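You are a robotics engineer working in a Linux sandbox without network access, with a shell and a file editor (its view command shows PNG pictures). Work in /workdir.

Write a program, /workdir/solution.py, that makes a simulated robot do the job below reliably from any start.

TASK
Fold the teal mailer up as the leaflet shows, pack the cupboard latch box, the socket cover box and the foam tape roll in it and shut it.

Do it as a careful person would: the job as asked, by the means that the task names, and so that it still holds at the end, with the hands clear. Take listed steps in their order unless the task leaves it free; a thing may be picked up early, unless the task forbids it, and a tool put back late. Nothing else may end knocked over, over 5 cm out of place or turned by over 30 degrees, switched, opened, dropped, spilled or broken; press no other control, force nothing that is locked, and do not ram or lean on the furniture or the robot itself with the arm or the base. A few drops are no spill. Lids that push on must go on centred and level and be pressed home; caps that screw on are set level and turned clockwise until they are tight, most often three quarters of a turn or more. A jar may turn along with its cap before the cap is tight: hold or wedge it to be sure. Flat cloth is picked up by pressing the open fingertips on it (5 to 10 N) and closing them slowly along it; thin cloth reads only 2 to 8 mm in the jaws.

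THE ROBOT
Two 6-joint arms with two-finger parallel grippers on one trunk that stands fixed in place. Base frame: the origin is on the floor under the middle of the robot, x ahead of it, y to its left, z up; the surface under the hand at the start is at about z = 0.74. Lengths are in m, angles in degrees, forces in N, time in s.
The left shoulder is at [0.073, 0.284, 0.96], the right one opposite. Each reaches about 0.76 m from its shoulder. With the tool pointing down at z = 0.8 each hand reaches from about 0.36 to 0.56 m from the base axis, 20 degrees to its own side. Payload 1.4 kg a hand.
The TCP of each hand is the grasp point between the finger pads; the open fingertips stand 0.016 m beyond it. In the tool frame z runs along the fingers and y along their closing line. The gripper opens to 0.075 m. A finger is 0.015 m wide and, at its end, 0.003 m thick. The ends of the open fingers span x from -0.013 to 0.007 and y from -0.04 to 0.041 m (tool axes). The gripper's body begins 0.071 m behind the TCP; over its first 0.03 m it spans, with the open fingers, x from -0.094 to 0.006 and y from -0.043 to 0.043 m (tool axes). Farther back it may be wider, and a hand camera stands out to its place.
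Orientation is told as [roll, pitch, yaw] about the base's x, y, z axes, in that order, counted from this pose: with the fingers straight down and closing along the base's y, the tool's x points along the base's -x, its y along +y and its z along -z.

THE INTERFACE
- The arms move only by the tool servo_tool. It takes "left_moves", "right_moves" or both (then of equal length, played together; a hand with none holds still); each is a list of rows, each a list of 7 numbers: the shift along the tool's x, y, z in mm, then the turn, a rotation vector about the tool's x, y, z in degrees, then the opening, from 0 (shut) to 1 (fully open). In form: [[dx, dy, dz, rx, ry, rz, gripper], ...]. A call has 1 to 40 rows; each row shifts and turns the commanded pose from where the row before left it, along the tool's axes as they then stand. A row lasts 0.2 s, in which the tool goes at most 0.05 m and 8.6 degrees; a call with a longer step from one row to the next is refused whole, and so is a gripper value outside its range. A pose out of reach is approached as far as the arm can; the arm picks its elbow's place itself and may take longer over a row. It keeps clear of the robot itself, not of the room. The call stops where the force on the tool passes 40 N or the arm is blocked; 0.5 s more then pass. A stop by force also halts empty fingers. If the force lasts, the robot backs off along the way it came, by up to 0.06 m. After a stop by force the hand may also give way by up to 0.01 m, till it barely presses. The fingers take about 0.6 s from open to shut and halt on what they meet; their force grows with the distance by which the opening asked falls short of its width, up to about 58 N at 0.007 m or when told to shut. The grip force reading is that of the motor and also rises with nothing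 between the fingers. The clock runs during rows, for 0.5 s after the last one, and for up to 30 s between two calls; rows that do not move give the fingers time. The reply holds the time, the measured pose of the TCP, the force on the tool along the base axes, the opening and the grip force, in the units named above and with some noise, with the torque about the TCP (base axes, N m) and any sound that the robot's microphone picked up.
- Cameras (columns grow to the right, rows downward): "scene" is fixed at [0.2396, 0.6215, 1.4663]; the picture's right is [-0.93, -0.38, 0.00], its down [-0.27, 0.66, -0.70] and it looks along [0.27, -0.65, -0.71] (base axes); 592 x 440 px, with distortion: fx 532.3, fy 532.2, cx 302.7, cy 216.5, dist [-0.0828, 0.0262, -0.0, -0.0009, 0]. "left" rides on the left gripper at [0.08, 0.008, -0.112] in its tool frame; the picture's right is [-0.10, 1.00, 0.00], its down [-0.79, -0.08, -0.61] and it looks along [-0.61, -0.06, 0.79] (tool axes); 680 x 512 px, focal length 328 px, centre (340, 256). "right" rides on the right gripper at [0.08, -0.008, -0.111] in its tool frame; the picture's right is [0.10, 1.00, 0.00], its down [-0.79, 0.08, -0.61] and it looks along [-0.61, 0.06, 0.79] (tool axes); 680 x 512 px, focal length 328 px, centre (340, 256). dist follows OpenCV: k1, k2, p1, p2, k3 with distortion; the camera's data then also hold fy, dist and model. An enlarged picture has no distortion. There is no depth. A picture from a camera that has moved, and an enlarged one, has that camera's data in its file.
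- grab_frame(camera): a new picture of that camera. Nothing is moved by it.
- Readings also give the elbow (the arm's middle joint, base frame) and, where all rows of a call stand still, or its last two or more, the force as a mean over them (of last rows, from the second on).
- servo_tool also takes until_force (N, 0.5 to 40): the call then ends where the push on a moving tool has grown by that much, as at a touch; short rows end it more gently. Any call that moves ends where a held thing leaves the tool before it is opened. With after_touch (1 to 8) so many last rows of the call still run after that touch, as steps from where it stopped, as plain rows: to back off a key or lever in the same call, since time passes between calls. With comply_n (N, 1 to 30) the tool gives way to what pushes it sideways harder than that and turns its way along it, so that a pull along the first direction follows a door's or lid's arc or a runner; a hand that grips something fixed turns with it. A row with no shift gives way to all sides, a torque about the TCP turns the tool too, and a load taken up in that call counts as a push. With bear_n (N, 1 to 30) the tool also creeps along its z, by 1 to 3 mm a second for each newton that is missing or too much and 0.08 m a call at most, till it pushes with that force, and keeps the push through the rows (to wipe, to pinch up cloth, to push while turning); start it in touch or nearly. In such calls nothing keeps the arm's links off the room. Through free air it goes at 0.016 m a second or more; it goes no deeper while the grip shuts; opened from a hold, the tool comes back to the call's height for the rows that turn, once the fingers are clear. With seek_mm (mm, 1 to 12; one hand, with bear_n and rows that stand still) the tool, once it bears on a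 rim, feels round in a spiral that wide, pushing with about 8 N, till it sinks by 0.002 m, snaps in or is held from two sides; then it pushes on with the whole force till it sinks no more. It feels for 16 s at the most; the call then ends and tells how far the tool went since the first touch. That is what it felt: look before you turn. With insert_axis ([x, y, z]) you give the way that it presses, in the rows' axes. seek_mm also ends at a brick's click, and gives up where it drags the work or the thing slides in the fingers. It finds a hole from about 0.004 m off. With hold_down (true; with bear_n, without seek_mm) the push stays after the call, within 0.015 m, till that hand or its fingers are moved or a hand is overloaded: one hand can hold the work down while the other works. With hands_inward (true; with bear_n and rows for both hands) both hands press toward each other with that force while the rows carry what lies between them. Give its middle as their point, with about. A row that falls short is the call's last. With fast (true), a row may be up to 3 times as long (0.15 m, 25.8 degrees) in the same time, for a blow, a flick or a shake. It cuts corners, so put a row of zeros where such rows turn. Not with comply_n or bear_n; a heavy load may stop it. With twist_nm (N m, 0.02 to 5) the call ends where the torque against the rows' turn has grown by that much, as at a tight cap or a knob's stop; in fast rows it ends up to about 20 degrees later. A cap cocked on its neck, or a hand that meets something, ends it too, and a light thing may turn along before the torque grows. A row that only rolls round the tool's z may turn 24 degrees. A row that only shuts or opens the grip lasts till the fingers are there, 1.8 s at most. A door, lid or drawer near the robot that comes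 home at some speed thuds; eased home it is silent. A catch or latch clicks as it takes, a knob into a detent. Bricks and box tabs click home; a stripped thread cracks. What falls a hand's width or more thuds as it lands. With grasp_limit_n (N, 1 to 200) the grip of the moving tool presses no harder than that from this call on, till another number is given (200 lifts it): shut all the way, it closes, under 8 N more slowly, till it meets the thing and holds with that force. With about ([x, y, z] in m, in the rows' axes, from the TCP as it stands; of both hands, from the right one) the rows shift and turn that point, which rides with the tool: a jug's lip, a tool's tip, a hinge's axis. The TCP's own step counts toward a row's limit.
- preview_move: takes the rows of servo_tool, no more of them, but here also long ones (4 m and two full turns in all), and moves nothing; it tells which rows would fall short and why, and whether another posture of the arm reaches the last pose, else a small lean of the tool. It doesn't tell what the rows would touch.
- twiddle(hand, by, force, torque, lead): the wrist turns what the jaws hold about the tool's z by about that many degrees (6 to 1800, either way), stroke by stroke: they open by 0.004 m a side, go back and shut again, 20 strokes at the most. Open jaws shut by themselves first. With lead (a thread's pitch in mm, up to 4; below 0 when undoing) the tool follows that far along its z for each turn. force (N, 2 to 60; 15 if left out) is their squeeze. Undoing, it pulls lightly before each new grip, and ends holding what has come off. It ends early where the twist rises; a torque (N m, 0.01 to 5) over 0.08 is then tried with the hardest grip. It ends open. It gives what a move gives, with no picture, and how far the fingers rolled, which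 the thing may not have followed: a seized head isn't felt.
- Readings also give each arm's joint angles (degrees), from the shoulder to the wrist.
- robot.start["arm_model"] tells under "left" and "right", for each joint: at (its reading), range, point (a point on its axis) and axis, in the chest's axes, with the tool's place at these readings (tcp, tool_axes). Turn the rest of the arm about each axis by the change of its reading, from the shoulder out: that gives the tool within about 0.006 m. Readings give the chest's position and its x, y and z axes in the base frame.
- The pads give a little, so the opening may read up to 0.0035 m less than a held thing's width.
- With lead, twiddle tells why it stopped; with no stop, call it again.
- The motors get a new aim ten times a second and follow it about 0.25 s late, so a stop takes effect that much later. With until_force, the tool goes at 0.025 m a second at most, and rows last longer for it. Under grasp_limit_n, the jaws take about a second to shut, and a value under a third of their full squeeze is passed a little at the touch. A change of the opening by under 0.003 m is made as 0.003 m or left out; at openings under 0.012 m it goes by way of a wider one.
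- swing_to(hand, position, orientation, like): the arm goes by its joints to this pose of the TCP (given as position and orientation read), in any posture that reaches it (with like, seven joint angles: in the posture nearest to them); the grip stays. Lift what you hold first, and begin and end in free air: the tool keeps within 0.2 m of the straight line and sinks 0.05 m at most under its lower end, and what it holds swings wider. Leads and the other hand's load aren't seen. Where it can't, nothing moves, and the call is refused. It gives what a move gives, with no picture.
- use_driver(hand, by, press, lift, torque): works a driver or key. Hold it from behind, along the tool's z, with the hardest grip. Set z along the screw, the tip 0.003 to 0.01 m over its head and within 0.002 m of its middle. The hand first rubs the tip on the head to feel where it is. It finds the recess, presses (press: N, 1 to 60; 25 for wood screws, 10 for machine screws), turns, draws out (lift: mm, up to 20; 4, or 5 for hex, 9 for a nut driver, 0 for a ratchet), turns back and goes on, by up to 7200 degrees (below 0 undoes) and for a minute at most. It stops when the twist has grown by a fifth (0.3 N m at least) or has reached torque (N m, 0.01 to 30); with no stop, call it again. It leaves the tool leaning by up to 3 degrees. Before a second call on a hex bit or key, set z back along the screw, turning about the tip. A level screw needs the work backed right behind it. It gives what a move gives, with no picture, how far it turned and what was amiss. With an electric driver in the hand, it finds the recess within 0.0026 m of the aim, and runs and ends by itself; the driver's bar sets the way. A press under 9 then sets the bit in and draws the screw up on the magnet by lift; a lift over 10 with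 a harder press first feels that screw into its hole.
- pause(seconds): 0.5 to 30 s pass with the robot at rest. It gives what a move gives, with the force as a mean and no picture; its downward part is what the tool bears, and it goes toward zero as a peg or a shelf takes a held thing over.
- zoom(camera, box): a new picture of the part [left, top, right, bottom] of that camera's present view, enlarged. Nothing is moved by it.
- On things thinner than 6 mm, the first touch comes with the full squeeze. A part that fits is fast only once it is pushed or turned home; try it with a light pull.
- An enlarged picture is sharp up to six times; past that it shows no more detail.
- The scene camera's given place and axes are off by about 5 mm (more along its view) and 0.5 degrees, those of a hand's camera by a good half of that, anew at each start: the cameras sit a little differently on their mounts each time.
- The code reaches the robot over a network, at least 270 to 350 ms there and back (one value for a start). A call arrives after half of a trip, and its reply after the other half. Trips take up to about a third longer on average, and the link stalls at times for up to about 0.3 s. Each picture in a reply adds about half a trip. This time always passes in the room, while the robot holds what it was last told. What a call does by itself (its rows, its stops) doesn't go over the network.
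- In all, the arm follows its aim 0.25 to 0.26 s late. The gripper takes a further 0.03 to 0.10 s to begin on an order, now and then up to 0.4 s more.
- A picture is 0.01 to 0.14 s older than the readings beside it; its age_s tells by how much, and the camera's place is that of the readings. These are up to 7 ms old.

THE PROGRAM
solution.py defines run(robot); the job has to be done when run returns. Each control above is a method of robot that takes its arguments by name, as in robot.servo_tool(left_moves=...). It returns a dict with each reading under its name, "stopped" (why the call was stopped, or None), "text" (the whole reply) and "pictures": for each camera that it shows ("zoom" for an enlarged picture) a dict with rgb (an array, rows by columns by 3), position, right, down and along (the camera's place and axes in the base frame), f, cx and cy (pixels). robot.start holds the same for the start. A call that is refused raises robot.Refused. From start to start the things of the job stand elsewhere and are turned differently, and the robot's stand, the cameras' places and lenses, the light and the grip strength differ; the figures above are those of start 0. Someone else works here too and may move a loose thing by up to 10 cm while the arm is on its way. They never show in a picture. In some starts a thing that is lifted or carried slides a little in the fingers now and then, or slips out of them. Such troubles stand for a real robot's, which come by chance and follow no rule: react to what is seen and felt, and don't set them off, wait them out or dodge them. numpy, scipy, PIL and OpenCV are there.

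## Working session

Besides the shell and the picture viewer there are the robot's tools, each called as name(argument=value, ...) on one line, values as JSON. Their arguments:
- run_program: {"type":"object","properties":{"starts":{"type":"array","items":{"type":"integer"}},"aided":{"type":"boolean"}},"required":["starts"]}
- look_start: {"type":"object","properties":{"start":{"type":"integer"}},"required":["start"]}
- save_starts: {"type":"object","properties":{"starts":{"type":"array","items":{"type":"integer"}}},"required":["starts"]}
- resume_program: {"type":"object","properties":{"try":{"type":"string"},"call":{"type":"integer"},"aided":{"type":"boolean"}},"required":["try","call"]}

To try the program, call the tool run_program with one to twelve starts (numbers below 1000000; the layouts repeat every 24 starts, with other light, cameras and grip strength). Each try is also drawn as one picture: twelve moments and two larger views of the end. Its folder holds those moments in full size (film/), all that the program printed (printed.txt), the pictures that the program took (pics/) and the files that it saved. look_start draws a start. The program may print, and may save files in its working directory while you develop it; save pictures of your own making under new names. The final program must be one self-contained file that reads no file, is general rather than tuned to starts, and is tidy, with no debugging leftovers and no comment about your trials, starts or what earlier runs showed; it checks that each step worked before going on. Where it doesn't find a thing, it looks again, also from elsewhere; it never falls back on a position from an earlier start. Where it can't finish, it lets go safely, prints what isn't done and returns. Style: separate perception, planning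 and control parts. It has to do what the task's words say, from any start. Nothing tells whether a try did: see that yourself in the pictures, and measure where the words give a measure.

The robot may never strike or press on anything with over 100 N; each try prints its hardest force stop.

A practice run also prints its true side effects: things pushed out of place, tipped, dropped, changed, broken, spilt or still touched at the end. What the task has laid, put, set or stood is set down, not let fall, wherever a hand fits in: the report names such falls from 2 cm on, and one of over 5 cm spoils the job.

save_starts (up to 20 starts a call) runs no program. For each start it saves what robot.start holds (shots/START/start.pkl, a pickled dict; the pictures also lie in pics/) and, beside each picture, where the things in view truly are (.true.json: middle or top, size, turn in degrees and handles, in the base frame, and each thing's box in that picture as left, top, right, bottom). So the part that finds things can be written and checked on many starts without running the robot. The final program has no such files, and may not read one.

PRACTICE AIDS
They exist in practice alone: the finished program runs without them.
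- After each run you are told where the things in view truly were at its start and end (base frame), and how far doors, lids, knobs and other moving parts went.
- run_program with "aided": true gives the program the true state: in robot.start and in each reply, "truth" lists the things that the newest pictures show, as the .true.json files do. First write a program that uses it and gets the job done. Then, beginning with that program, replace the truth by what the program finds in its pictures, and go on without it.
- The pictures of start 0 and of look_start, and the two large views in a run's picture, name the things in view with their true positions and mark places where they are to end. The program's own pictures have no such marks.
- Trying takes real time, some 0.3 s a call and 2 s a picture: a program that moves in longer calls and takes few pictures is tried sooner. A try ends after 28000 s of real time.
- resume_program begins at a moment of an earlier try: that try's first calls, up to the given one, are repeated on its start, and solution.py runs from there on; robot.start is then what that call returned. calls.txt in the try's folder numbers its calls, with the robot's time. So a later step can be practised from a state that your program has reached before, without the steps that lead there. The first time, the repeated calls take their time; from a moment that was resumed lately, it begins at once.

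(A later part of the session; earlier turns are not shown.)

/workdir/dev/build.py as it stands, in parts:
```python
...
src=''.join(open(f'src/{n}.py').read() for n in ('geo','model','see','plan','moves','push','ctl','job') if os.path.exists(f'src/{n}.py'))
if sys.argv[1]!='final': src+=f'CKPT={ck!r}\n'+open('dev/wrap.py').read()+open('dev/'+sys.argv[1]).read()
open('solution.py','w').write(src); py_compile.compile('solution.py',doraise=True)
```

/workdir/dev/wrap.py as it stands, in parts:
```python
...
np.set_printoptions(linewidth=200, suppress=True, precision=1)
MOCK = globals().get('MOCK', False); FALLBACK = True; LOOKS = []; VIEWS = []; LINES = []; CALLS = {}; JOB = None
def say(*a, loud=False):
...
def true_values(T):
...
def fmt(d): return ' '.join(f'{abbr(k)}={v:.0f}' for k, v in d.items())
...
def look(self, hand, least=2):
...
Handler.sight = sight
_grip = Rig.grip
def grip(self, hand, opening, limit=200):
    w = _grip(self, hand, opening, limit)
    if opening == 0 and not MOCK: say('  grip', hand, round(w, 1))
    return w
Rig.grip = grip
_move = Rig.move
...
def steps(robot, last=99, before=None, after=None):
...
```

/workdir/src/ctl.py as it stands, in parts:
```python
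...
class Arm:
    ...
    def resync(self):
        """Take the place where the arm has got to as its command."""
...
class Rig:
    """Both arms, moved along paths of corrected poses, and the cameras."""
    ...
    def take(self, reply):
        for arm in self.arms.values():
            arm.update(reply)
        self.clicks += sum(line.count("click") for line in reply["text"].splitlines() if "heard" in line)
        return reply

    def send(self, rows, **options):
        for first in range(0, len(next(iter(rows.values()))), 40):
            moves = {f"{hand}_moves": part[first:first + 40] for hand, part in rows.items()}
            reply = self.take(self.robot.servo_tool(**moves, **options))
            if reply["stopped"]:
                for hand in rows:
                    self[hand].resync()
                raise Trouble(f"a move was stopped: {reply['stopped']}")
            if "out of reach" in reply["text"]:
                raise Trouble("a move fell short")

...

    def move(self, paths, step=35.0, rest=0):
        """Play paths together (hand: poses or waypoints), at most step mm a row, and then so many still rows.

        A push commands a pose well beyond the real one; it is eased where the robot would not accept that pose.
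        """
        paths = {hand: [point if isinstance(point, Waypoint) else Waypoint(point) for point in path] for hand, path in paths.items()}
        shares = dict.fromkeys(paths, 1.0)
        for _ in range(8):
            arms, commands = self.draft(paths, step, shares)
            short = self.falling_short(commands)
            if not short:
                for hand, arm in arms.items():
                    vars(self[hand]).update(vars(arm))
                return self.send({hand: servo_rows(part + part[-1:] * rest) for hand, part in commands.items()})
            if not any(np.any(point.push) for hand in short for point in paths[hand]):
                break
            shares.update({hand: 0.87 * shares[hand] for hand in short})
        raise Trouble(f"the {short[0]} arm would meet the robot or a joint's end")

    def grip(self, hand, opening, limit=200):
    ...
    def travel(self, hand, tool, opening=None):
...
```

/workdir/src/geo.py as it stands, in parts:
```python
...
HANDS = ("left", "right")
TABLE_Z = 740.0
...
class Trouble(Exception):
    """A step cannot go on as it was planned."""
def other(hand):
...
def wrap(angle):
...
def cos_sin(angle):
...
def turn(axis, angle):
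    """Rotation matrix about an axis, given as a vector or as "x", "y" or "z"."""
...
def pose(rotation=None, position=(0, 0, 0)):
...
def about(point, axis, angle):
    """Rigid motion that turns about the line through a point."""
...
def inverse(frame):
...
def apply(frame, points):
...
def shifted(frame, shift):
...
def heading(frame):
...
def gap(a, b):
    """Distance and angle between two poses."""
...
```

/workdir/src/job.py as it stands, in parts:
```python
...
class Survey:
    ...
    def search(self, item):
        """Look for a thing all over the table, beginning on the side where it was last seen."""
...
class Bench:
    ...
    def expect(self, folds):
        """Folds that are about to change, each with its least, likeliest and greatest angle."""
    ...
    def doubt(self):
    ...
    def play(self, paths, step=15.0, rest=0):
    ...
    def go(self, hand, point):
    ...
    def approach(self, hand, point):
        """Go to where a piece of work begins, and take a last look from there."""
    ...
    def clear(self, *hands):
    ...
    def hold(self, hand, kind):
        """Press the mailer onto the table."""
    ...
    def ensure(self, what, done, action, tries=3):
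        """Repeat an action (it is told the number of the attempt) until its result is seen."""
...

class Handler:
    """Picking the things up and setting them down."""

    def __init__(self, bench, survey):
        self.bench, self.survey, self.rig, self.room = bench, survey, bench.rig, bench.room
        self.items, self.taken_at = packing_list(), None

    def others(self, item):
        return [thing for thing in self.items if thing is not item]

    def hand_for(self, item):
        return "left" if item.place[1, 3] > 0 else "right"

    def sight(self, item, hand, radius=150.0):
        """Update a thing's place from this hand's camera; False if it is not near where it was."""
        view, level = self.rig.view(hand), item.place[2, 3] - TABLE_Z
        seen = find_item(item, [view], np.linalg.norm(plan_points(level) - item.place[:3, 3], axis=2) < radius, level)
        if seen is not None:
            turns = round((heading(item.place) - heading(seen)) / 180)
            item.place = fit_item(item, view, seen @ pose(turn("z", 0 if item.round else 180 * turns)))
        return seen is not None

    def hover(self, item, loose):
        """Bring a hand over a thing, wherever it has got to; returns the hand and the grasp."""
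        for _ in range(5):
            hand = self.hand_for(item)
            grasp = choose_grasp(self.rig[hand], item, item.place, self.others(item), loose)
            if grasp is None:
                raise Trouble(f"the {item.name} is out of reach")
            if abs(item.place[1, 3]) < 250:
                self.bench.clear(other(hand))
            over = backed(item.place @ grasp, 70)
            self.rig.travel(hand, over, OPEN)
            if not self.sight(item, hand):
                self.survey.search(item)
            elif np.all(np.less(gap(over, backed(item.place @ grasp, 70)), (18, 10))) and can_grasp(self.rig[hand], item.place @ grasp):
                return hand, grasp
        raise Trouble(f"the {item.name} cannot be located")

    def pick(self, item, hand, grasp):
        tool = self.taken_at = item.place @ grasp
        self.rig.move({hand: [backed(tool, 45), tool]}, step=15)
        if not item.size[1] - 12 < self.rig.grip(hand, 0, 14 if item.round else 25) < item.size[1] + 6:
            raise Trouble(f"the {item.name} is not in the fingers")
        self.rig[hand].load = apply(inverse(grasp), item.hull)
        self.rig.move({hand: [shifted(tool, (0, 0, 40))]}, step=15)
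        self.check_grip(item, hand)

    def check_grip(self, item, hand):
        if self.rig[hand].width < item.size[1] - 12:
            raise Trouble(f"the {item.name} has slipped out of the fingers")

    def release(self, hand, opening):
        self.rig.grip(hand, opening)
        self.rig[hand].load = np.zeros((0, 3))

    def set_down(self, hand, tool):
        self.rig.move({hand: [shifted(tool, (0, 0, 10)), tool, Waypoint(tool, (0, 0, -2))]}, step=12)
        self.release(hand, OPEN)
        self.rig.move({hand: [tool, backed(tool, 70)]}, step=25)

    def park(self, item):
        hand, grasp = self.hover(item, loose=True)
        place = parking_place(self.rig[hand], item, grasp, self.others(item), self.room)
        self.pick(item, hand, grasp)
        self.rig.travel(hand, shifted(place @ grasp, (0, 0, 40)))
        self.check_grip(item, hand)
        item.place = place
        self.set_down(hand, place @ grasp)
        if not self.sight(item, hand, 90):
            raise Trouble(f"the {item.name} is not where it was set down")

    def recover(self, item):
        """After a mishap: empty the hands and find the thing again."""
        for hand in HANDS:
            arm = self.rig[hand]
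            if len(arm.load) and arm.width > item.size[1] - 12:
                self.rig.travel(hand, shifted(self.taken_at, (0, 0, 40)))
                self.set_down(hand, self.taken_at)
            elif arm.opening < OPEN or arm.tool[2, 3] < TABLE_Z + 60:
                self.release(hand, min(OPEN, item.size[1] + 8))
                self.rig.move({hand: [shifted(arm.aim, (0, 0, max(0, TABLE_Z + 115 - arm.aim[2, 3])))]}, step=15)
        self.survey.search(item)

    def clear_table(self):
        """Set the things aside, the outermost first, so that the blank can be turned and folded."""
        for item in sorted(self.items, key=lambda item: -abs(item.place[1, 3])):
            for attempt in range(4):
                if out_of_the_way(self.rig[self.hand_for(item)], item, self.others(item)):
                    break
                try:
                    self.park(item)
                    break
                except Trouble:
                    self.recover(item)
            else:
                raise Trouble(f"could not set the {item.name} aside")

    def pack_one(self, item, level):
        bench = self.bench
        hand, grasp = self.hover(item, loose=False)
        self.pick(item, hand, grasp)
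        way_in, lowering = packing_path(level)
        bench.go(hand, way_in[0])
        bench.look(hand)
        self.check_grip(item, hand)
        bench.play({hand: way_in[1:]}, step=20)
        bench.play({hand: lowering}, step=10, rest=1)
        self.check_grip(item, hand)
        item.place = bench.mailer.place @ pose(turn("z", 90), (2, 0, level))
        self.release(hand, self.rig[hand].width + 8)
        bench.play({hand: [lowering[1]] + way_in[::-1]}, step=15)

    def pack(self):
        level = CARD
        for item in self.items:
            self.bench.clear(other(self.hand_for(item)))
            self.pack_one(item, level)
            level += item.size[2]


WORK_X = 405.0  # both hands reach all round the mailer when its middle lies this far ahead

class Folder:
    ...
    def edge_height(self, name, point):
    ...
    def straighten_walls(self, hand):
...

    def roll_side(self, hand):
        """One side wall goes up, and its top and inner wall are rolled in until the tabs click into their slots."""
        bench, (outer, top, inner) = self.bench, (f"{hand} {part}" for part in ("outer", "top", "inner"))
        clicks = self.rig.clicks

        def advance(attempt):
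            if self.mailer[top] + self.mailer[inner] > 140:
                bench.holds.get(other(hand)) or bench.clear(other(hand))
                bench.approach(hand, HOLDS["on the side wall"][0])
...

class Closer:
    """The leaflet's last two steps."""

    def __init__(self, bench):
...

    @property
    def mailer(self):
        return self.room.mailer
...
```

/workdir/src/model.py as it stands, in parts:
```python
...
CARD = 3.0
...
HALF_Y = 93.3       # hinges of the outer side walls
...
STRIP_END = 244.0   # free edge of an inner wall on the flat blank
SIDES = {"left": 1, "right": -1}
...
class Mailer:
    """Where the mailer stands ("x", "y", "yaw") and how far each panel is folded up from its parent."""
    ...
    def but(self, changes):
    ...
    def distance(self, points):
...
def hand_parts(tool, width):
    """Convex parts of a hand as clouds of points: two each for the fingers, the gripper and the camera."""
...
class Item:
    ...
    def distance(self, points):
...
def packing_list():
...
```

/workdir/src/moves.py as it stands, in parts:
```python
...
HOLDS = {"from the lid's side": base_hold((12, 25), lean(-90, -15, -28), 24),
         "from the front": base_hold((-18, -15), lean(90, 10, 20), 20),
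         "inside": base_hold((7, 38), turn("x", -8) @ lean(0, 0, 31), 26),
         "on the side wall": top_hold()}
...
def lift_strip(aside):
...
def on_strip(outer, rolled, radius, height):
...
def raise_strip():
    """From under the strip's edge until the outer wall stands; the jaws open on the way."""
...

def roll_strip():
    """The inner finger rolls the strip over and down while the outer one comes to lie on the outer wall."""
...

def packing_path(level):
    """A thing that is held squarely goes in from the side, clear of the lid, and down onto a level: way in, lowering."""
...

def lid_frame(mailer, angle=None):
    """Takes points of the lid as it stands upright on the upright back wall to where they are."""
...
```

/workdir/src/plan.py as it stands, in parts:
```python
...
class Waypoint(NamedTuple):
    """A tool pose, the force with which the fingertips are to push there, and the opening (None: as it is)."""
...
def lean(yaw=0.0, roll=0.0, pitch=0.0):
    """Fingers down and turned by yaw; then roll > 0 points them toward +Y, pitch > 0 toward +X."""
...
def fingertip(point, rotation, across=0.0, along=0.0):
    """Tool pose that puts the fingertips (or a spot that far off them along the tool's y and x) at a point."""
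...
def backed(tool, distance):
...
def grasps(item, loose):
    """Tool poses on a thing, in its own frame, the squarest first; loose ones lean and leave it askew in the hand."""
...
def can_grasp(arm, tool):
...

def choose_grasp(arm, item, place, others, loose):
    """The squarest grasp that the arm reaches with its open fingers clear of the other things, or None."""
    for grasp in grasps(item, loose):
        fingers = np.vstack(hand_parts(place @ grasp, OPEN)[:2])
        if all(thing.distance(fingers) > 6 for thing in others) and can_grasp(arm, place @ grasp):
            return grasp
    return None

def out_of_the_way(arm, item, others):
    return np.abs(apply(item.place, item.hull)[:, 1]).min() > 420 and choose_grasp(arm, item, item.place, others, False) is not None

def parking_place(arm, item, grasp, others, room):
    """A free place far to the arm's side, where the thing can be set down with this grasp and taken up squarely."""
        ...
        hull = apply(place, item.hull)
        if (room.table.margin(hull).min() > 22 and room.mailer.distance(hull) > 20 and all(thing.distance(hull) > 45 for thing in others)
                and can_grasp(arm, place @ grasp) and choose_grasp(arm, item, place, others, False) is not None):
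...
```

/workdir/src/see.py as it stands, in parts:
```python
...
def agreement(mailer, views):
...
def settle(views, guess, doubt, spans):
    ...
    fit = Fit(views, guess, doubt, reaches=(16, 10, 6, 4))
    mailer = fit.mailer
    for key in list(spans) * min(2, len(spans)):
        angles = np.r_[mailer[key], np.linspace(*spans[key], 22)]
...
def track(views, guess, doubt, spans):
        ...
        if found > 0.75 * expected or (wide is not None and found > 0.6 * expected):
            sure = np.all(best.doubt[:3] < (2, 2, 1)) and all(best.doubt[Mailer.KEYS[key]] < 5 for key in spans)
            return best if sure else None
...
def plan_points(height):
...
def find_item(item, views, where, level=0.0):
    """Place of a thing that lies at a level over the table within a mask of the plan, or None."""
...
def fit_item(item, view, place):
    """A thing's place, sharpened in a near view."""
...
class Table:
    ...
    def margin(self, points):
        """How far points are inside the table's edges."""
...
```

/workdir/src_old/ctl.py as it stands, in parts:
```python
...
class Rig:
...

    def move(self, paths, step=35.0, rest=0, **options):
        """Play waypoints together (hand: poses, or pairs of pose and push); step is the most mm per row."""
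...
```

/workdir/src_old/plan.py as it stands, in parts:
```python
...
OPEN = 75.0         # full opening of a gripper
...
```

```bash
cd /workdir && python3 - <<'EOF'
s=open('src/ctl.py').read()
s=s.replace('''                for hand in rows:
                    self[hand].resync()
''','''                for arm in self.arms.values():
                    arm.resync()
''')
open('src/ctl.py','w').write(s)

s=open('src/see.py').read()
s=s.replace('''    mailer = fit.mailer
    for key in list(spans)''','''    together = [fit.mailer.but({key: low + share * (high - low) for key, (low, high) in spans.items()}) for share in np.linspace(0, 1, 12)]
    mailer = max([fit.mailer] + together * (len(spans) > 1), key=lambda tried: agreement(tried, fit.views))
    for key in list(spans)''')
s=s.replace("all(best.doubt[Mailer.KEYS[key]] < 5 for key in spans)","all(best.doubt[Mailer.KEYS[key]] < (15 if \"top\" in key or \"inner\" in key else 5) for key in spans)")
open('src/see.py','w').write(s)

s=open('src/moves.py').read()
a=s.index('def roll_strip'); b=s.index('def packing_path')
s=s[:a]+'''def rolling(rolled):
    """The inner finger has rolled the strip so far over and down; the outer one comes to lie on the outer wall."""
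    tilt = np.interp(rolled, (0, 40, 90, 120, 150, 175), (45, 42, 32, 18, 8, 0))
    point, normal = on_strip(91, rolled, np.interp(rolled, (100, 150), (44, 50)), -1)
    outside = HALF_Y + CARD / 2 + np.interp(rolled, (70, 100, 130, 170, 180), (15, 5, 2, 0, -5))
    opening = min(OPEN, (outside - point[1]) / cos_sin(tilt)[0])
    rotation = turn("x", -tilt) @ lean(0, 0, np.interp(rolled, (0, 90), (15, 33)))
    return Waypoint(fingertip(point, rotation, -opening / 2), 3.3 * normal * (0, rolled < 100, 1), opening)


def roll_strip(begun=0):
    return [rolling(rolled) for rolled in (0, 20, 40, 55, *range(70, 181, 10)) if rolled >= begun]


def straddle_strip(outer, rolled):
    """The open fingers go astride a strip that has sprung back, and stand its outer wall up again."""
    tool = rolling(np.clip(rolled, 70, 100)).tool
    tools = [about((0, HALF_Y, CARD / 2), "x", angle - 91) @ tool for angle in np.linspace(max(outer, 42), 91, 5)]
    return [Waypoint(tool, opening=OPEN) for tool in [backed(tools[0], 70)] + tools]


'''+s[b:]
open('src/moves.py','w').write(s)

s=open('src/plan.py').read()
s=s.replace('''def choose_grasp(arm, item, place, others, loose):
    """The squarest grasp that the arm reaches with its open fingers clear of the other things, or None."""
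    for grasp in grasps(item, loose):
        fingers = np.vstack(hand_parts(place @ grasp, OPEN)[:2])
        if all(thing.distance(fingers) > 6 for thing in others) and can_grasp(arm, place @ grasp):
''','''def choose_grasp(arm, item, place, others, loose):
    """The squarest grasp that the arm reaches with its open hand clear of the other things, or None."""
    for grasp in grasps(item, loose):
        hand = np.vstack(hand_parts(place @ grasp, OPEN))
        if all(thing.distance(hand[hand[:, 2] > TABLE_Z + 10]) > 6 for thing in others) and can_grasp(arm, place @ grasp):
''')
open('src/plan.py','w').write(s)

s=open('src/job.py').read()
a=s.index('class Handler:'); b=s.index('WORK_X = ')
s=s[:a]+'''class Handler:
    """Picking the things up and setting them down."""

    def __init__(self, bench, survey):
        self.bench, self.survey, self.rig, self.room = bench, survey, bench.rig, bench.room
        self.items, self.taken_at = packing_list(), None

    def others(self, item):
        return [thing for thing in self.items if thing is not item] + [self.room.mailer]

    def hand_for(self, item):
        return "left" if item.place[1, 3] > 0 else "right"

    def grasp_for(self, item, loose):
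        return choose_grasp(self.rig[self.hand_for(item)], item, item.place, self.others(item), loose)

    def sight(self, item, hand, radius=150.0):
        """Update a thing's place from this hand's camera; False if it is not near where it was."""
        view, level = self.rig.view(hand), item.place[2, 3] - TABLE_Z
        seen = find_item(item, [view], np.linalg.norm(plan_points(level) - item.place[:3, 3], axis=2) < radius, level)
        if seen is not None:
            turns = round((heading(item.place) - heading(seen)) / 180)
            item.place = fit_item(item, view, seen @ pose(turn("z", 0 if item.round else 180 * turns)))
        return seen is not None

    def hover(self, item, loose):
        """Bring a hand close over a thing, wherever it has got to; returns the hand and the grasp."""
        for _ in range(6):
            hand, grasp = self.hand_for(item), self.grasp_for(item, loose)
            if grasp is None:
                raise Trouble(f"the {item.name} is out of reach")

            def still_there(height, tolerance):
                if not self.sight(item, hand):
                    self.withdraw(hand)
                    self.survey.search(item)
                    return False
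                near = np.all(np.less(gap(self.rig[hand].aim, backed(item.place @ grasp, height)), tolerance))
                return near and can_grasp(self.rig[hand], item.place @ grasp)

            if abs(item.place[1, 3]) < 250:
                self.bench.clear(other(hand))
            self.rig.travel(hand, backed(item.place @ grasp, 70), OPEN)
            if still_there(70, (18, 10)):
                self.rig.move({hand: [backed(item.place @ grasp, 24)]}, step=15)
                if still_there(24, (10, 8)):
                    return hand, grasp
                self.withdraw(hand)
        raise Trouble(f"the {item.name} cannot be located")

    def withdraw(self, hand):
        """Draw a hand that is low over the table back along its fingers."""
        tool = self.rig[hand].aim
        if tool[2, 3] < TABLE_Z + 65:
            self.rig.move({hand: [backed(tool, TABLE_Z + 90 - tool[2, 3])]}, step=20)

    def pick(self, item, hand, grasp):
        tool = self.taken_at = item.place @ grasp
        self.rig.move({hand: [tool]}, step=8)
        if not item.size[1] - 12 < self.rig.grip(hand, 0, 14 if item.round else 25) < item.size[1] + 6:
            raise Trouble(f"the {item.name} is not in the fingers")
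        self.rig[hand].load = apply(inverse(grasp), item.hull)
        self.rig.move({hand: [shifted(tool, (0, 0, 40))]}, step=15)
        self.check_grip(item, hand)

    def check_grip(self, item, hand):
        if self.rig[hand].width < item.size[1] - 12:
            raise Trouble(f"the {item.name} has slipped out of the fingers")

    def release(self, hand, opening):
        self.rig.grip(hand, opening)
        self.rig[hand].load = np.zeros((0, 3))

    def set_down(self, hand, tool):
        self.rig.move({hand: [shifted(tool, (0, 0, 10)), tool, Waypoint(tool, (0, 0, -2))]}, step=12)
        self.release(hand, OPEN)
        self.rig.move({hand: [tool, backed(tool, 70)]}, step=25)

    def park(self, item):
        hand, grasp = self.hover(item, loose=True)
        place = parking_place(self.rig[hand], item, grasp, self.others(item), self.room)
        self.pick(item, hand, grasp)
        self.rig.travel(hand, shifted(place @ grasp, (0, 0, 40)))
        self.check_grip(item, hand)
        item.place = place
        self.set_down(hand, place @ grasp)
        if not self.sight(item, hand, 90):
            raise Trouble(f"the {item.name} is not where it was set down")

    def empty_hands(self, item):
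        """After a mishap: a thing that is still held goes back to where it was taken."""
        for hand in HANDS:
            arm = self.rig[hand]
            if len(arm.load) and arm.width > item.size[1] - 12:
                self.rig.travel(hand, shifted(self.taken_at, (0, 0, 40)))
                self.set_down(hand, self.taken_at)
            elif len(arm.load) or arm.tool[2, 3] < TABLE_Z + 65:
                self.release(hand, max(arm.width, item.size[1] + 8))
                self.withdraw(hand)

    def set_aside(self, item):
        for _ in range(4):
            if np.abs(apply(item.place, item.hull)[:, 1]).min() > 420 and self.grasp_for(item, loose=False) is not None:
                return
            try:
                return self.park(item)
            except Trouble:
                self.empty_hands(item)
                self.survey.search(item)
        raise Trouble(f"could not set the {item.name} aside")

    def clear_table(self):
        """The outermost thing goes first, until the blank has room to be turned and folded."""
        for item in sorted(self.items, key=lambda item: -abs(item.place[1, 3])):
            self.set_aside(item)

    def put_in(self, item, level):
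        bench = self.bench
        if self.grasp_for(item, loose=False) is None:
            self.park(item)
        hand, grasp = self.hover(item, loose=False)
        self.pick(item, hand, grasp)
        way_in, lowering = packing_path(level)
        bench.clear(other(hand))
        bench.go(hand, way_in[0])
        self.check_grip(item, hand)
        bench.look(hand)
        bench.play({hand: way_in[1:]}, step=20)
        self.check_grip(item, hand)
        bench.play({hand: lowering}, step=10, rest=1)
        self.release(hand, item.size[1] + 8)
        bench.play({hand: [lowering[1]] + way_in[:0:-1]}, step=15)

    def is_inside(self, item, level):
        """Whether a look into the tray shows the thing there."""
        hand, before = self.hand_for(item), item.place
        self.bench.clear(other(hand))
        self.bench.go(hand, OVER_TRAY)
        item.place = self.room.mailer.place @ pose(turn("z", 90), (0, 0, level))
        inside = self.sight(item, hand, 70) and np.all(np.abs(apply(inverse(self.room.mailer.place), item.place[:3, 3])[:2]) < (40, 70))
        if not inside:
            item.place = before
        return inside

    def pack(self):
        """The things are stacked in the middle, where the wings and the flap will not meet them."""
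        level = CARD
        for item in self.items:
            for _ in range(4):
                try:
                    self.put_in(item, level)
                except Trouble:
                    self.empty_hands(item)
                if self.is_inside(item, level):
                    break
                self.survey.search(item)
            else:
                raise Trouble(f"could not pack the {item.name}")
            level += item.size[2]


'''+s[b:]
a=s.index('    def roll_side('); b=s.index('class Closer:')
s=s[:a]+'''    def seat_tabs(self, hand):
        """Pinch the rolled wall and bear down on it; as the grip eases, the inner wall slides down to its slots."""
        rig = self.rig
        rig.grip(hand, 0, 50)
        tool = rig[hand].tool
        for squeeze in (14, 10):
            rig.move({hand: [Waypoint(tool, (0, 0, -26))]}, rest=4, grasp_limit_n=squeeze)
        rig.move({hand: [rig[hand].tool]})
        rig.grip(hand, 40)
        rig.move({hand: [backed(rig[hand].aim, 90)]}, step=15)

    def roll_side(self, hand):
        """One side wall goes up, and its top and inner wall are rolled in until the tabs click into their slots."""
        bench, (outer, top, inner) = self.bench, (f"{hand} {part}" for part in ("outer", "top", "inner"))
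        clicks = self.rig.clicks

        def advance(attempt):
            rolled = self.mailer[top] + self.mailer[inner]
            if rolled > 160 and self.mailer[outer] > 80:
                path = HOLDS["on the side wall"]
                bench.approach(hand, path[0])
                bench.play({hand: path[:-2]}, step=20)
                bench.play({hand: path[-2:]}, step=5, rest=3)
                bench.play({hand: path[-2::-1]}, step=20)
                bench.expect({outer: (30, 88, 100), top: (10, 85, 110), inner: (45, 95, 110)})
            elif self.edge_height(inner, (0, SIDES[hand] * STRIP_END)) < 10:
                bench.hold(other(hand), "inside")
                self.straighten_walls(hand)
                way_in, lift, way_out = lift_strip((0, 12, -12)[attempt % 3])
                bench.approach(hand, way_in[0])
                bench.play({hand: way_in}, step=20)
                bench.expect({outer: (0, 8, 30), inner: (0, 10, 30)})
                bench.play({hand: lift}, step=8, rest=10)
                bench.play({hand: way_out}, step=18)
            else:
                bench.hold(other(hand), "inside")
                way_in = raise_strip() if rolled < 45 else straddle_strip(self.mailer[outer], rolled)
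                bench.go(hand, way_in[0])
                bench.expect({outer: (30, 88, 100), top: (10, 85, 110), inner: (45, 95, 110)})
                bench.play({hand: way_in}, step=16 if rolled < 45 else 10)
                bench.play({hand: roll_strip(0 if rolled < 45 else min(rolled, 100))}, step=7, rest=1)
                self.seat_tabs(hand)
            bench.look(hand)

        bench.ensure(f"lock the {hand} side wall", lambda: self.rig.clicks >= clicks + 2 and self.mailer[outer] > 80, advance, tries=7)


'''+s[b:]
open('src/job.py','w').write(s)

s=open('src/ctl.py').read()
s=s.replace("def move(self, paths, step=35.0, rest=0):","def move(self, paths, step=35.0, rest=0, **options):").replace("for hand, part in commands.items()})\n            if not any","for hand, part in commands.items()}, **options)\n            if not any")
open('src/ctl.py','w').write(s)
s=open('src/plan.py').read()
a=s.index('def out_of_the_way'); b=s.index('def parking_place')
s=s[:a]+s[b:]
s=s.replace('''room.table.margin(hull).min() > 22 and room.mailer.distance(hull) > 20 and all(thing.distance(hull) > 45 for thing in others)''','''room.table.margin(hull).min() > 22 and all(thing.distance(hull) > (20 if thing is room.mailer else 45) for thing in others)''')
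open('src/plan.py','w').write(s)
s=open('src/moves.py').read()
s=s.replace('''def lid_frame(''','''OVER_TRAY = Waypoint(fingertip((-8, 20, 95), lean(-90, 0, 3)))


def lid_frame(''')
open('src/moves.py','w').write(s)

s=open('dev/wrap.py').read()
s=s.replace('''    if opening == 0 and not MOCK: say('  grip', hand, round(w, 1))
''','''    if opening == 0 and not MOCK: say('  grip', hand, round(w, 1))
    if PEEK and STEP in PEEK and not MOCK: peek(hand)
''').replace("CALLS = {};","CALLS = {}; PEEK = ();")
s=s.replace("_grip = Rig.grip","""def peek(cam, label=''):
    ROBOT.fresh = {}; JOB.rig.view(cam, (apply(JOB.rig.room.mailer.place, (20, 0, 60)), 200)) if cam == 'scene' else JOB.rig.view(cam); T = true_values(ROBOT.fresh)
    say(f'  peek v{len(VIEWS)-1}', label, fmt({k: v for k, v in T.items() if abs(v) > 1.5}))
_grip = Rig.grip""")
open('dev/wrap.py','w').write(s)
EOF
cat > dev/e1.py <<'EOF'
def run(robot):
    global PEEK
    PEEK=(9,10)
    steps(robot)
EOF
python3 dev/build.py e1.py && python3 dev/mock.py -q 9 17 12 1 && python3 dev/build.py e1.py 059_start0:9 059_start9:9 059_start10:9 && python3 dev/t9.py 059_start0:34,38 059_start9:34,42
```

```text
start 9
   894.5 DONE
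   
start 17
   888.0 DONE
   2r:stand=-16 11r:stand=0
start 12
   973.4 DONE
   11l:J4=0
start 1
   1051.4 DONE
   
059_start0 call 407
059_start9 call 417
059_start10 call 405
059_start0 34 st 9 OK  2 hits (177, 203) doubt [1.2 1.3 0.4] {'LO': 0.7, 'LT': 7.7, 'LI': 7.7} LI=-8(69) LFE=9(89) LT=7(33) 0.4s
059_start0 38 st 9 OK  3 hits (457, 519) doubt [1.  1.1 0.2] {'LO': 0.8, 'LT': 9.7, 'LI': 9.5} LT=11(33) LI=-11(68) 0.7s
runs/059_start0 2 looks, extra views 0
059_start9 34 st 9 OK  2 hits (302, 343) doubt [1.2 1.3 0.2] {'LO': 0.6, 'LT': 7.1, 'LI': 7.0} LFE=5(89) 0.6s
059_start9 42 st 9 OK  2 hits (277, 341) doubt [1.2 1.3 0.2] {'LO': 0.6, 'LT': 9.8, 'LI': 9.4}  0.6s
runs/059_start9 2 looks, extra views 0
```

resume_program(try="059_start0", call=407, aided=true)

```text
start 0: the program ran to its end; ended at 825 s after 135 calls; force stops 1, the hardest at 40 N; side effects: none; picture: runs/060_start0/film.png
truly, at the start (base frame, m): teal mailer middle [0.33, -0.142, 0.741], turned -84.0 degrees; cupboard latch box middle [0.353, 0.232, 0.749], turned -51.0 degrees; teal mailer inside top [0.334, -0.141, 0.743], turned -84.0 degrees; socket cover box middle [0.511, -0.332, 0.748], turned -111.0 degrees; foam tape roll middle [0.357, -0.535, 0.748], turned -3.0 degrees; teal mailer left front ear middle [0.228, -0.039, 0.741], turned to -0.0 degrees (shut 90.0, open 0.0); teal mailer left outer wall middle [0.315, -0.013, 0.741], turned to -0.0 degrees (shut 90.0, open 0.0); teal mailer left wall top middle [0.31, 0.027, 0.741], turned to 0.0 degrees (shut 90.0, open 0.0); teal mailer left inner wall middle [0.306, 0.066, 0.741], turned to 0.0 degrees (shut 90.0, open 0.0); teal mailer front wall middle [0.24, -0.152, 0.741], turned to 0.0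 degrees (shut 90.0, open 0.0); teal mailer left back ear middle [0.405, -0.019, 0.741], turned to 0.0 degrees (shut 90.0, open 0.0); teal mailer right front ear middle [0.254, -0.265, 0.741], turned to -0.0 degrees (shut 90.0, open 0.0); teal mailer right outer wall middle [0.344, -0.271, 0.741], turned to -0.0 degrees (shut 90.0, open 0.0); teal mailer right wall top middle [0.349, -0.311, 0.741], turned to 0.0 degrees (shut 90.0, open 0.0); teal mailer back wall middle [0.42, -0.132, 0.741], turned to -0.0 degrees (shut 90.0, open 0.0); teal mailer right inner wall middle [0.353, -0.35, 0.741], turned to 0.0 degrees (shut 90.0, open 0.0)
truly, at the end (base frame, m): teal mailer middle [0.399, -0.02, 0.741], turned -78.0 degrees; cupboard latch box middle [0.391, 0.44, 0.749], turned 1.0 degrees; teal mailer inside top [0.403, -0.019, 0.743], turned -78.0 degrees; socket cover box middle [0.471, -0.485, 0.748], turned -179.0 degrees; foam tape roll middle [0.357, -0.535, 0.748], turned -3.0 degrees; teal mailer right inner wall middle [0.443, -0.224, 0.745], turned to 1.1 degrees (shut 90.0, open 0.0); teal mailer left wall top middle [0.368, 0.119, 0.801], turned to 8.6 degrees (shut 90.0, open 0.0); teal mailer left inner wall middle [0.373, 0.099, 0.832], turned to 68.0 degrees (shut 90.0, open 0.0); teal mailer left lid wing middle [0.444, 0.102, 0.865], turned to 1.0 degrees (shut 90.0, open 0.0); teal mailer right wall top middle [0.435, -0.186, 0.743], turned to 1.1 degrees (shut 90.0, open 0.0); teal mailer right front ear middle [0.384, -0.114, 0.779], turned to 91.6 degrees (shut 90.0, open 0.0); teal mailer right lid wing middle [0.491, -0.111, 0.865], turned to 0.0 degrees (shut 90.0, open 0.0); teal mailer right outer wall middle [0.426, -0.147, 0.742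], turned to 1.0 degrees (shut 90.0, open 0.0); teal mailer left outer wall middle [0.374, 0.094, 0.77], turned to 50.0 degrees (shut 90.0, open 0.0); teal mailer right back ear middle [0.453, -0.101, 0.78], turned to 86.8 degrees (shut 90.0, open 0.0); teal mailer left back ear middle [0.414, 0.077, 0.78], turned to 85.9 degrees (shut 90.0, open 0.0)
truly, parts that move: teal mailer left front ear turns from 90 (shut) to 0 (open) degrees: -0 at the start, -8 to 164.4 on the way, 84.1 at the end; teal mailer left outer wall turns from 90 (shut) to 0 (open) degrees: -0 at the start, -0 to 90.4 on the way, 50 at the end; teal mailer left wall top turns from 90 (shut) to 0 (open) degrees: 0 at the start, -5.4 to 64.7 on the way, 8.6 at the end; teal mailer left inner wall turns from 90 (shut) to 0 (open) degrees: 0 at the start, 0 to 122.7 on the way, 68 at the end; teal mailer front wall turns from 90 (shut) to 0 (open) degrees: 0 at the start, 0 to 140.4 on the way, 83.6 at the end; teal mailer left back ear turns from 90 (shut) to 0 (open) degrees: 0 at the start, -7.1 to 154 on the way, 85.9 at the end; teal mailer right front ear turns from 90 (shut) to 0 (open) degrees: -0 at the start, -8 to 155 on the way, 91.6 at the end; teal mailer right outer wall turns from 90 (shut) to 0 (open) degrees: -0 at the start, -0 to 12.1 on the way, 1 at the end
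735 TROUBLE 472 a move was stopped: stopped in row 6 (right hand): the arm was blocked; the commanded pose is now the measured one
747 TROUBLE 486 the left arm would meet the robot or a joint's end
761 TROUBLE 493 a pose is out of the left arm's reach
779 TROUBLE 507 a pose is out of the left arm's reach
798 TROUBLE 521 a pose is out of the left arm's reach
817 TROUBLE 535 a pose is out of the left arm's reach
824 TROUBLE 542 could not lock the left side wall
824 FAILED in 9
```

resume_program(try="059_start9", call=417, aided=true)

```text
start 9: the program ran to its end; ended at 1071 s after 264 calls; force stops 1, the hardest at 40 N; side effects: none; picture: runs/061_start9/film.png
truly, at the start (base frame, m): teal mailer middle [0.438, -0.071, 0.741], turned -89.0 degrees; cupboard latch box middle [0.394, 0.411, 0.749], turned 21.0 degrees; teal mailer inside top [0.442, -0.071, 0.743], turned -89.0 degrees; socket cover box middle [0.618, -0.295, 0.748], turned -68.0 degrees; foam tape roll middle [0.293, -0.255, 0.748], turned -163.0 degrees; teal mailer right front ear middle [0.351, -0.186, 0.741], turned to -0.0 degrees (shut 90.0, open 0.0); teal mailer right outer wall middle [0.44, -0.201, 0.741], turned to -0.0 degrees (shut 90.0, open 0.0); teal mailer front wall middle [0.347, -0.073, 0.741], turned to -0.0 degrees (shut 90.0, open 0.0); teal mailer right wall top middle [0.441, -0.241, 0.741], turned to 0.0 degrees (shut 90.0, open 0.0); teal mailer left front ear middle [0.346, 0.041, 0.741], turned to -0.0 degrees (shut 90.0, open 0.0); teal mailer right inner wall middle [0.442, -0.28, 0.741], turned to 0.0 degrees (shut 90.0, open 0.0); teal mailer right back ear middle [0.529, -0.183, 0.741], turned to 0.0 degrees (shut 90.0,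 open 0.0); teal mailer left outer wall middle [0.435, 0.059, 0.741], turned to -0.0 degrees (shut 90.0, open 0.0); teal mailer back wall middle [0.528, -0.069, 0.741], turned to -0.0 degrees (shut 90.0, open 0.0); teal mailer left wall top middle [0.434, 0.099, 0.741], turned to 0.0 degrees (shut 90.0, open 0.0); teal mailer left inner wall middle [0.434, 0.138, 0.741], turned to 0.0 degrees (shut 90.0, open 0.0)
truly, at the end (base frame, m): teal mailer middle [0.416, -0.017, 0.741], turned -72.0 degrees; cupboard latch box middle [0.389, 0.484, 0.749], turned -3.0 degrees; socket cover box middle [0.384, -0.489, 0.748], turned 0.0 degrees; foam tape roll middle [0.503, -0.488, 0.748], turned -162.0 degrees; teal mailer right inner wall middle [0.465, -0.169, 0.795], turned to 34.5 degrees (shut 90.0, open 0.0); teal mailer left lid wing middle [0.423, 0.101, 0.865], turned to 0.8 degrees (shut 90.0, open 0.0); teal mailer right front ear middle [0.416, -0.112, 0.776], turned to 89.0 degrees (shut 90.0, open 0.0); teal mailer right lid wing middle [0.492, -0.106, 0.866], turned to -1.3 degrees (shut 90.0, open 0.0); teal mailer left wall top middle [0.388, 0.069, 0.815], turned to 86.1 degrees (shut 90.0, open 0.0); teal mailer right outer wall middle [0.456, -0.14, 0.747], turned to 9.4 degrees (shut 90.0, open 0.0); teal mailer left outer wall middle [0.387, 0.072, 0.778], turned to 89.6 degrees (shut 90.0, open 0.0); teal mailer right back ear middle [0.472, -0.094, 0.776], turned to 87.5 degrees (shut 90.0, open 0.0); teal mailer front wall middle [0.365, -0.033, 0.778], turned to 90.7 degrees (shut 90.0, open 0.0); teal mailer tuck flap middle [0.444, -0.007, 0.95], turned to -0.6 degrees (shut 90.0, open 0.0); teal mailer lid middle [0.457, -0.003, 0.866], turned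 to 8.8 degrees (shut 90.0, open 0.0); teal mailer back wall middle [0.466, 0.0, 0.778], turned to 91.0 degrees (shut 90.0, open 0.0)
truly, parts that move: teal mailer right front ear turns from 90 (shut) to 0 (open) degrees: -0 at the start, -8.8 to 163.1 on the way, 89 at the end; teal mailer right outer wall turns from 90 (shut) to 0 (open) degrees: -0 at the start, -0 to 49.6 on the way, 9.4 at the end; teal mailer front wall turns from 90 (shut) to 0 (open) degrees: -0 at the start, -0 to 140.8 on the way, 90.7 at the end; teal mailer right wall top turns from 90 (shut) to 0 (open) degrees: 0 at the start, -0.1 to 89.7 on the way, 58.8 at the end; teal mailer left front ear turns from 90 (shut) to 0 (open) degrees: -0 at the start, -8.8 to 158.2 on the way, 89.5 at the end; teal mailer right inner wall turns from 90 (shut) to 0 (open) degrees: 0 at the start, -0.1 to 67.4 on the way, 34.5 at the end; teal mailer right back ear turns from 90 (shut) to 0 (open) degrees: 0 at the start, -8 to 148 on the way, 87.5 at the end; teal mailer left outer wall turns from 90 (shut) to 0 (open) degrees: -0 at the start, -0 to 90 on the way, 89.6 at the end
760 TROUBLE 468 the mailer is not to be made out
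846 TROUBLE 523 the mailer is not to be made out
853 TROUBLE 535 the right arm would meet the robot or a joint's end
877 TROUBLE 551 the mailer is not to be made out
909 TROUBLE 570 a move was stopped: stopped in row 5 (right hand): the arm was blocked; the commanded pose is now the measured one
928 TROUBLE 586 the mailer is not to be made out
959 TROUBLE 603 a move was stopped: stopped in row 13 (right hand): the arm was blocked; the commanded pose is now the measured one
1007 TROUBLE 635 a move was stopped: stopped in row 13 (right hand): the arm was blocked; the commanded pose is now the measured one
1054 TROUBLE 667 a move was stopped: stopped in row 13 (right hand): the arm was blocked; the commanded pose is now the measured one
1067 TROUBLE 681 the left arm would meet the robot or a joint's end
1067 TROUBLE 681 could not lock the right side wall
1067 FAILED in 10
```

```bash
cd /workdir && cut -c1-175 runs/060_start0/log.txt | head -40; echo; cut -c1-175 runs/061_start9/log.txt | head -75
```

```text
640 == 9 roll the left side wall
663 look#0 n426 l1 0.4s [403.   0.   0.] back=83 front=84 ERR x=-4
676 look#1 n434 l2 1.1s [404.  -0.   1.] LO=-1 LI=14 ERR LI=6 LT=-5
692   grip left 8.2
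692   peek v3  LI=121 LO=90 LFE=90 LT=58 LBE=90 RFE=92 RBE=87 back=83 front=84 x=407 y=-3
697   lag 444 l at [-1. 89. 28.] short by [ 8. -6. 13.]
699   lag 446 l at [-1. 89. 28.] short by [ 9. -6. 18.]
703   peek v4  LO=90 LFE=89 LI=111 LBE=89 LT=55 RFE=92 RBE=87 back=83 front=84 x=407 y=-3
706 look#2 n454 l2 0.5s [407.  -2.   0.] LO=51 LT=37 LI=69 ERR LFE=10 LI=-8 LT=7
706   fallback
717   lag 458 l at [-0. 71. 58.] short by [-2. -6.  7.]
720   lag 460 l at [ 0. 87. 24.] short by [ -2.  17. -17.]
721   grip left 66.9
721   peek v7  LI=114 LO=80 LFE=88 LT=-2 LBE=143 RBE=87 RFE=92 back=92 front=84 x=407 y=-3
725   lag 464 l at [ 3. 70. 41.] short by [ 7. -5. 12.]
728   lag 466 l at [ 3. 70. 41.] short by [ 7. -4. 13.]
731   lag 468 l at [-4. 75. 29.] short by [-8.  6. -8.]
732   peek v8  LI=118 LO=81 LFE=88 LT=-5 LBE=137 RBE=87 RFE=92 back=91 front=84 x=407 y=-3
735   ~ 472 stopped in row 6 (right hand): the arm was blocked; the commanded pose is now the measured one
735 TROUBLE 472 a move was stopped: stopped in row 6 (right hand): the arm was blocked; the commanded pose is now the measured one
736   peek v9  LI=69 LT=9 front=84 back=81 LFE=84 LO=56 LBE=86 RFE=92 RBE=87 lid=3 x=398 y=-20 yaw=12
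742   lag 478 l at [-60. 312. 174.] short by [-10.  -0.  -6.]
744   lag 480 r at [-47. -51. 104.] short by [4. 7. 9.]
747   preview 486 left hand would fall short: row 12 (row 12: joint 4 at its end (1 is at the shoulder); short by 0.032 m and 7.0 degrees; another posture of the arm re
747 TROUBLE 486 the left arm would meet the robot or a joint's end
747 look#3 n486 l3 1.9s [407.  -2.   0.] LO=51 LT=9 LI=68 ERR LT=76 LI=27 LO=37 LBE=5 x=9 y=18 yaw=-12
747   fallback
754 look#4 n489 r1 0.1s [400. -21.  12.]  ERR lid=6
761   lag 493 r at [  7. -38.   2.] short by [7. 5. 3.]
761 TROUBLE 493 a pose is out of the left arm's reach
768 look#5 n500 l3 0.1s [398. -21.  12.] 
772 look#6 n503 r1 0.1s [399. -21.  12.] 
779   lag 507 r at [  7. -38.   2.] short by [8. 5. 3.]
779 TROUBLE 507 a pose is out of the left arm's reach
786 look#7 n514 l3 0.2s [397. -21.  12.] 
791 look#8 n517 r1 0.1s [400. -21.  12.] 
798   lag 521 r at [  7. -38.   2.] short by [7. 6. 2.]
798 TROUBLE 521 a pose is out of the left arm's reach
805 look#9 n528 l3 0.2s [398. -21.  12.] 
810 look#10 n531 r1 0.1s [400. -21.  12.] 

684 == 9 roll the left side wall
708 look#0 n436 l1 0.3s [408.   2.  -0.] back=83 front=84
718   lag 440 l at [  0. 201.  64.] short by [-2. 11. -1.]
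722 look#1 n444 l2 0.4s [409.   3.   0.] LO=2 LI=5 ERR LI=12 LT=-13
722   fallback
736   lag 450 l at [ 0. 87. 24.] short by [ -0.  -0. -10.]
738   grip left 8.5
738   peek v3  LI=111 LO=90 LFE=90 LT=69 LBE=90 RFE=97 RBE=88 front=84 back=83 x=411 y=-2
743   ~ 454 heard: click, click
743   lag 454 l at [ 2. 88. 33.] short by [ 8. -5.  8.]
745   lag 456 l at [ 2. 88. 33.] short by [ 9. -4. 13.]
749   peek v4  LI=100 LO=90 LFE=90 LT=80 LBE=90 RFE=97 RBE=88 front=87 back=87 x=411 y=-2
760 TROUBLE 468 the mailer is not to be made out
760 look#2 n468 l4 4.0s [409.   3.   0.] LO=90 LT=80 LI=100 ERR front=-4 LT=6 back=-5 LFE=6 LI=-5 y=5
760   fallback
762 CK 10 469
762 == 10 roll the right side wall
772 look#3 n476 l1 0.0s [411.   1.  -0.] 
779   lag 480 l at [ 7. 38.  2.] short by [ 7. -9.  4.]
793 look#4 n491 r1 0.1s [410.   1.  -2.] back=88 ERR LI=5 LT=-5
807 look#5 n499 r2 0.5s [410.   0.  -3.] RO=-0 RI=11 ERR LI=5 LT=-5 RI=6 RT=-5
814   lag 503 r at [  -0. -129.  100.] short by [-21.  33.   6.]
821   lag 505 r at [ -0. -87.  24.] short by [-8.  3. -5.]
822   grip right 0.0
822   peek v13  RFE=97 RI=66 LI=96 front=88 LFE=90 LO=90 RT=90 LBE=90 back=88 LT=84 x=429 y=50 yaw=11
826   lag 509 r at [  5. -89.  29.] short by [37. 16. 29.]
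829   lag 511 r at [  5. -89.  29.] short by [37. 16. 29.]
835   peek v14  LI=96 front=88 LFE=90 LO=90 LBE=90 back=88 LT=84 RT=73 RI=50 RFE=97 RO=9 x=429 y=50 yaw=11
846 TROUBLE 523 the mailer is not to be made out
846 look#6 n523 r4 4.3s [410.   0.  -3.] RO=88 RT=85 RI=35 ERR LI=4 LT=-4 RBE=4 RI=60 x=-19 y=-49 yaw=-13
846   fallback
853   preview 528 right hand would fall short: row 6, 7, 8, 9 (row 6: the arm would meet the other arm; short by 0.004 m and 3.0 degrees; no clear posture reaches the l
853   preview 529 right hand would fall short: row 5, 6, 8 (row 5: the arm would meet the other arm; short by 0.004 m and 3.0 degrees; no clear posture reaches the last
853   preview 530 right hand would fall short: row 5, 6, 8 (row 5: the arm would meet the other arm; short by 0.004 m and 3.0 degrees; no clear posture reaches the last
853   preview 531 right hand would fall short: row 4, 5, 6, 8 (row 4: the arm would meet the other arm; short by 0.003 m and 2.0 degrees; no clear posture reaches the l
853   preview 532 right hand would fall short: row 4, 5, 6, 7, 8 (row 4: the arm would meet the other arm; short by 0.004 m and 3.0 degrees; no clear posture reaches th
853   preview 533 right hand would fall short: row 4, 5, 6, 7 (row 4: the arm would meet the other arm; short by 0.005 m and 3.0 degrees; no clear posture reaches the l
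853   preview 534 right hand would fall short: row 4, 5, 6, 7, 8 (row 4: the arm would meet the other arm; short by 0.005 m and 3.0 degrees; no clear posture reaches th
853   preview 535 right hand would fall short: row 4, 5, 6, 7, 8 (row 4: the arm would meet the other arm; short by 0.005 m and 3.0 degrees; no clear posture reaches th
853 TROUBLE 535 the right arm would meet the robot or a joint's end
856   peek v19  RFE=97 RBE=83 LI=96 front=88 LFE=90 LO=90 LBE=90 back=88 LT=84 RO=8 x=429 y=49 yaw=11
877 TROUBLE 551 the mailer is not to be made out
877 look#7 n551 l4 1.8s [429.  49.  11.] RO=88 RT=42 RI=30 ERR RI=65 RT=43 y=8
877   fallback
882 look#8 n554 l1 0.1s [428.  45.  11.] 
889   lag 558 l at [ 7. 38.  2.] short by [ 7. -8.  6.]
902   grip right 2.2
902   peek v25  RFE=91 RBE=92 RO=9 LI=95 LO=90 LFE=90 front=88 LBE=90 back=88 LT=85 RT=42 x=431 y=45 yaw=7
906   lag 568 r at [ -1. -86.  23.] short by [10.  0. 14.]
909   ~ 570 stopped in row 5 (right hand): the arm was blocked; the commanded pose is now the measured one
909 TROUBLE 570 a move was stopped: stopped in row 5 (right hand): the arm was blocked; the commanded pose is now the measured one
910   peek v26  RFE=92 RBE=88 RO=9 LI=95 LO=90 LFE=90 front=91 LBE=90 back=91 LT=84 RT=42 x=434 y=44 yaw=7
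912   lag 574 r at [-31. -84.  68.] short by [11.  2.  9.]
915   lag 576 l at [-47.  51. 104.] short by [ 6. -6.  7.]
928 TROUBLE 586 the mailer is not to be made out
928 look#9 n586 l4 1.8s [428.  45.  11.] RO=9 RT=42 RI=30 ERR RI=65 RT=43 RFE=12 RO=79 RBE=-4 x=12 y=65 yaw=-8
928   fallback
934 look#10 n589 l1 0.1s [415. -18.  19.] 
941   lag 593 l at [ 7. 38.  2.] short by [ 7. -7.  6.]
950   lag 597 r at [ -0. -77.  74.] short by [-8.  5. -4.]
954   grip right 2.2
954   peek v32  RFE=91 RBE=92 LI=94 RO=9 LFE=90 LO=90 front=90 LBE=90 RI=34 back=90 LT=86 x=420 y=-15 yaw=17
959   ~ 603 stopped in row 13 (right hand): the arm was blocked; the commanded pose is now the measured one
959 TROUBLE 603 a move was stopped: stopped in row 13 (right hand): the arm was blocked; the commanded pose is now the measured one
960   peek v33  RFE=91 RBE=88 LI=93 RO=9 LO=90 LFE=90 front=90 LBE=90 back=90 RI=34 LT=86 x=422 y=-16 yaw=17
963   lag 607 r at [-27. -85.  86.] short by [8. 2. 9.]
966   lag 609 l at [-47.  51. 104.] short by [ 5. -6.  8.]
974 look#11 n616 l3 1.9s [415. -16.  18.] RO=9 RT=56 RI=34 ERR RI=13 RT=-15 LBE=-6 LFE=-5
974   fallback
982 look#12 n621 l1 0.0s [418. -14.  18.] 
989   lag 625 l at [ 7. 38.  2.] short by [ 8. -8.  3.]
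998   lag 629 r at [  0. -73.  62.] short by [-7.  4. -5.]
1003   grip right 2.3
1003   peek v38  RFE=89 RBE=90 LI=93 RO=9 LFE=90 LO=90 front=90 LBE=90 RI=35 LT=86 back=90 x=420 y=-12 yaw=15
1007   ~ 635 stopped in row 13 (right hand): the arm was blocked; the commanded pose is now the measured one
```

```bash
cd /workdir && ls runs/061_start9/pics/*.png | head -18 | xargs -n1 basename | tr '\n' ' '; python3 dev/m.py 061_start9 3 0.62 10:16
```

```text
484_left.png 491_left.png 492_zoom.png 501_left.png 509_left.png 512_left.png 513_zoom.png 514_right.png 517_left.png 525_left.png 541_right.png 548_right.png 549_zoom.png 558_right.png 566_right.png 569_right.png 570_zoom.png 571_left.png runs/061_start9 6
```

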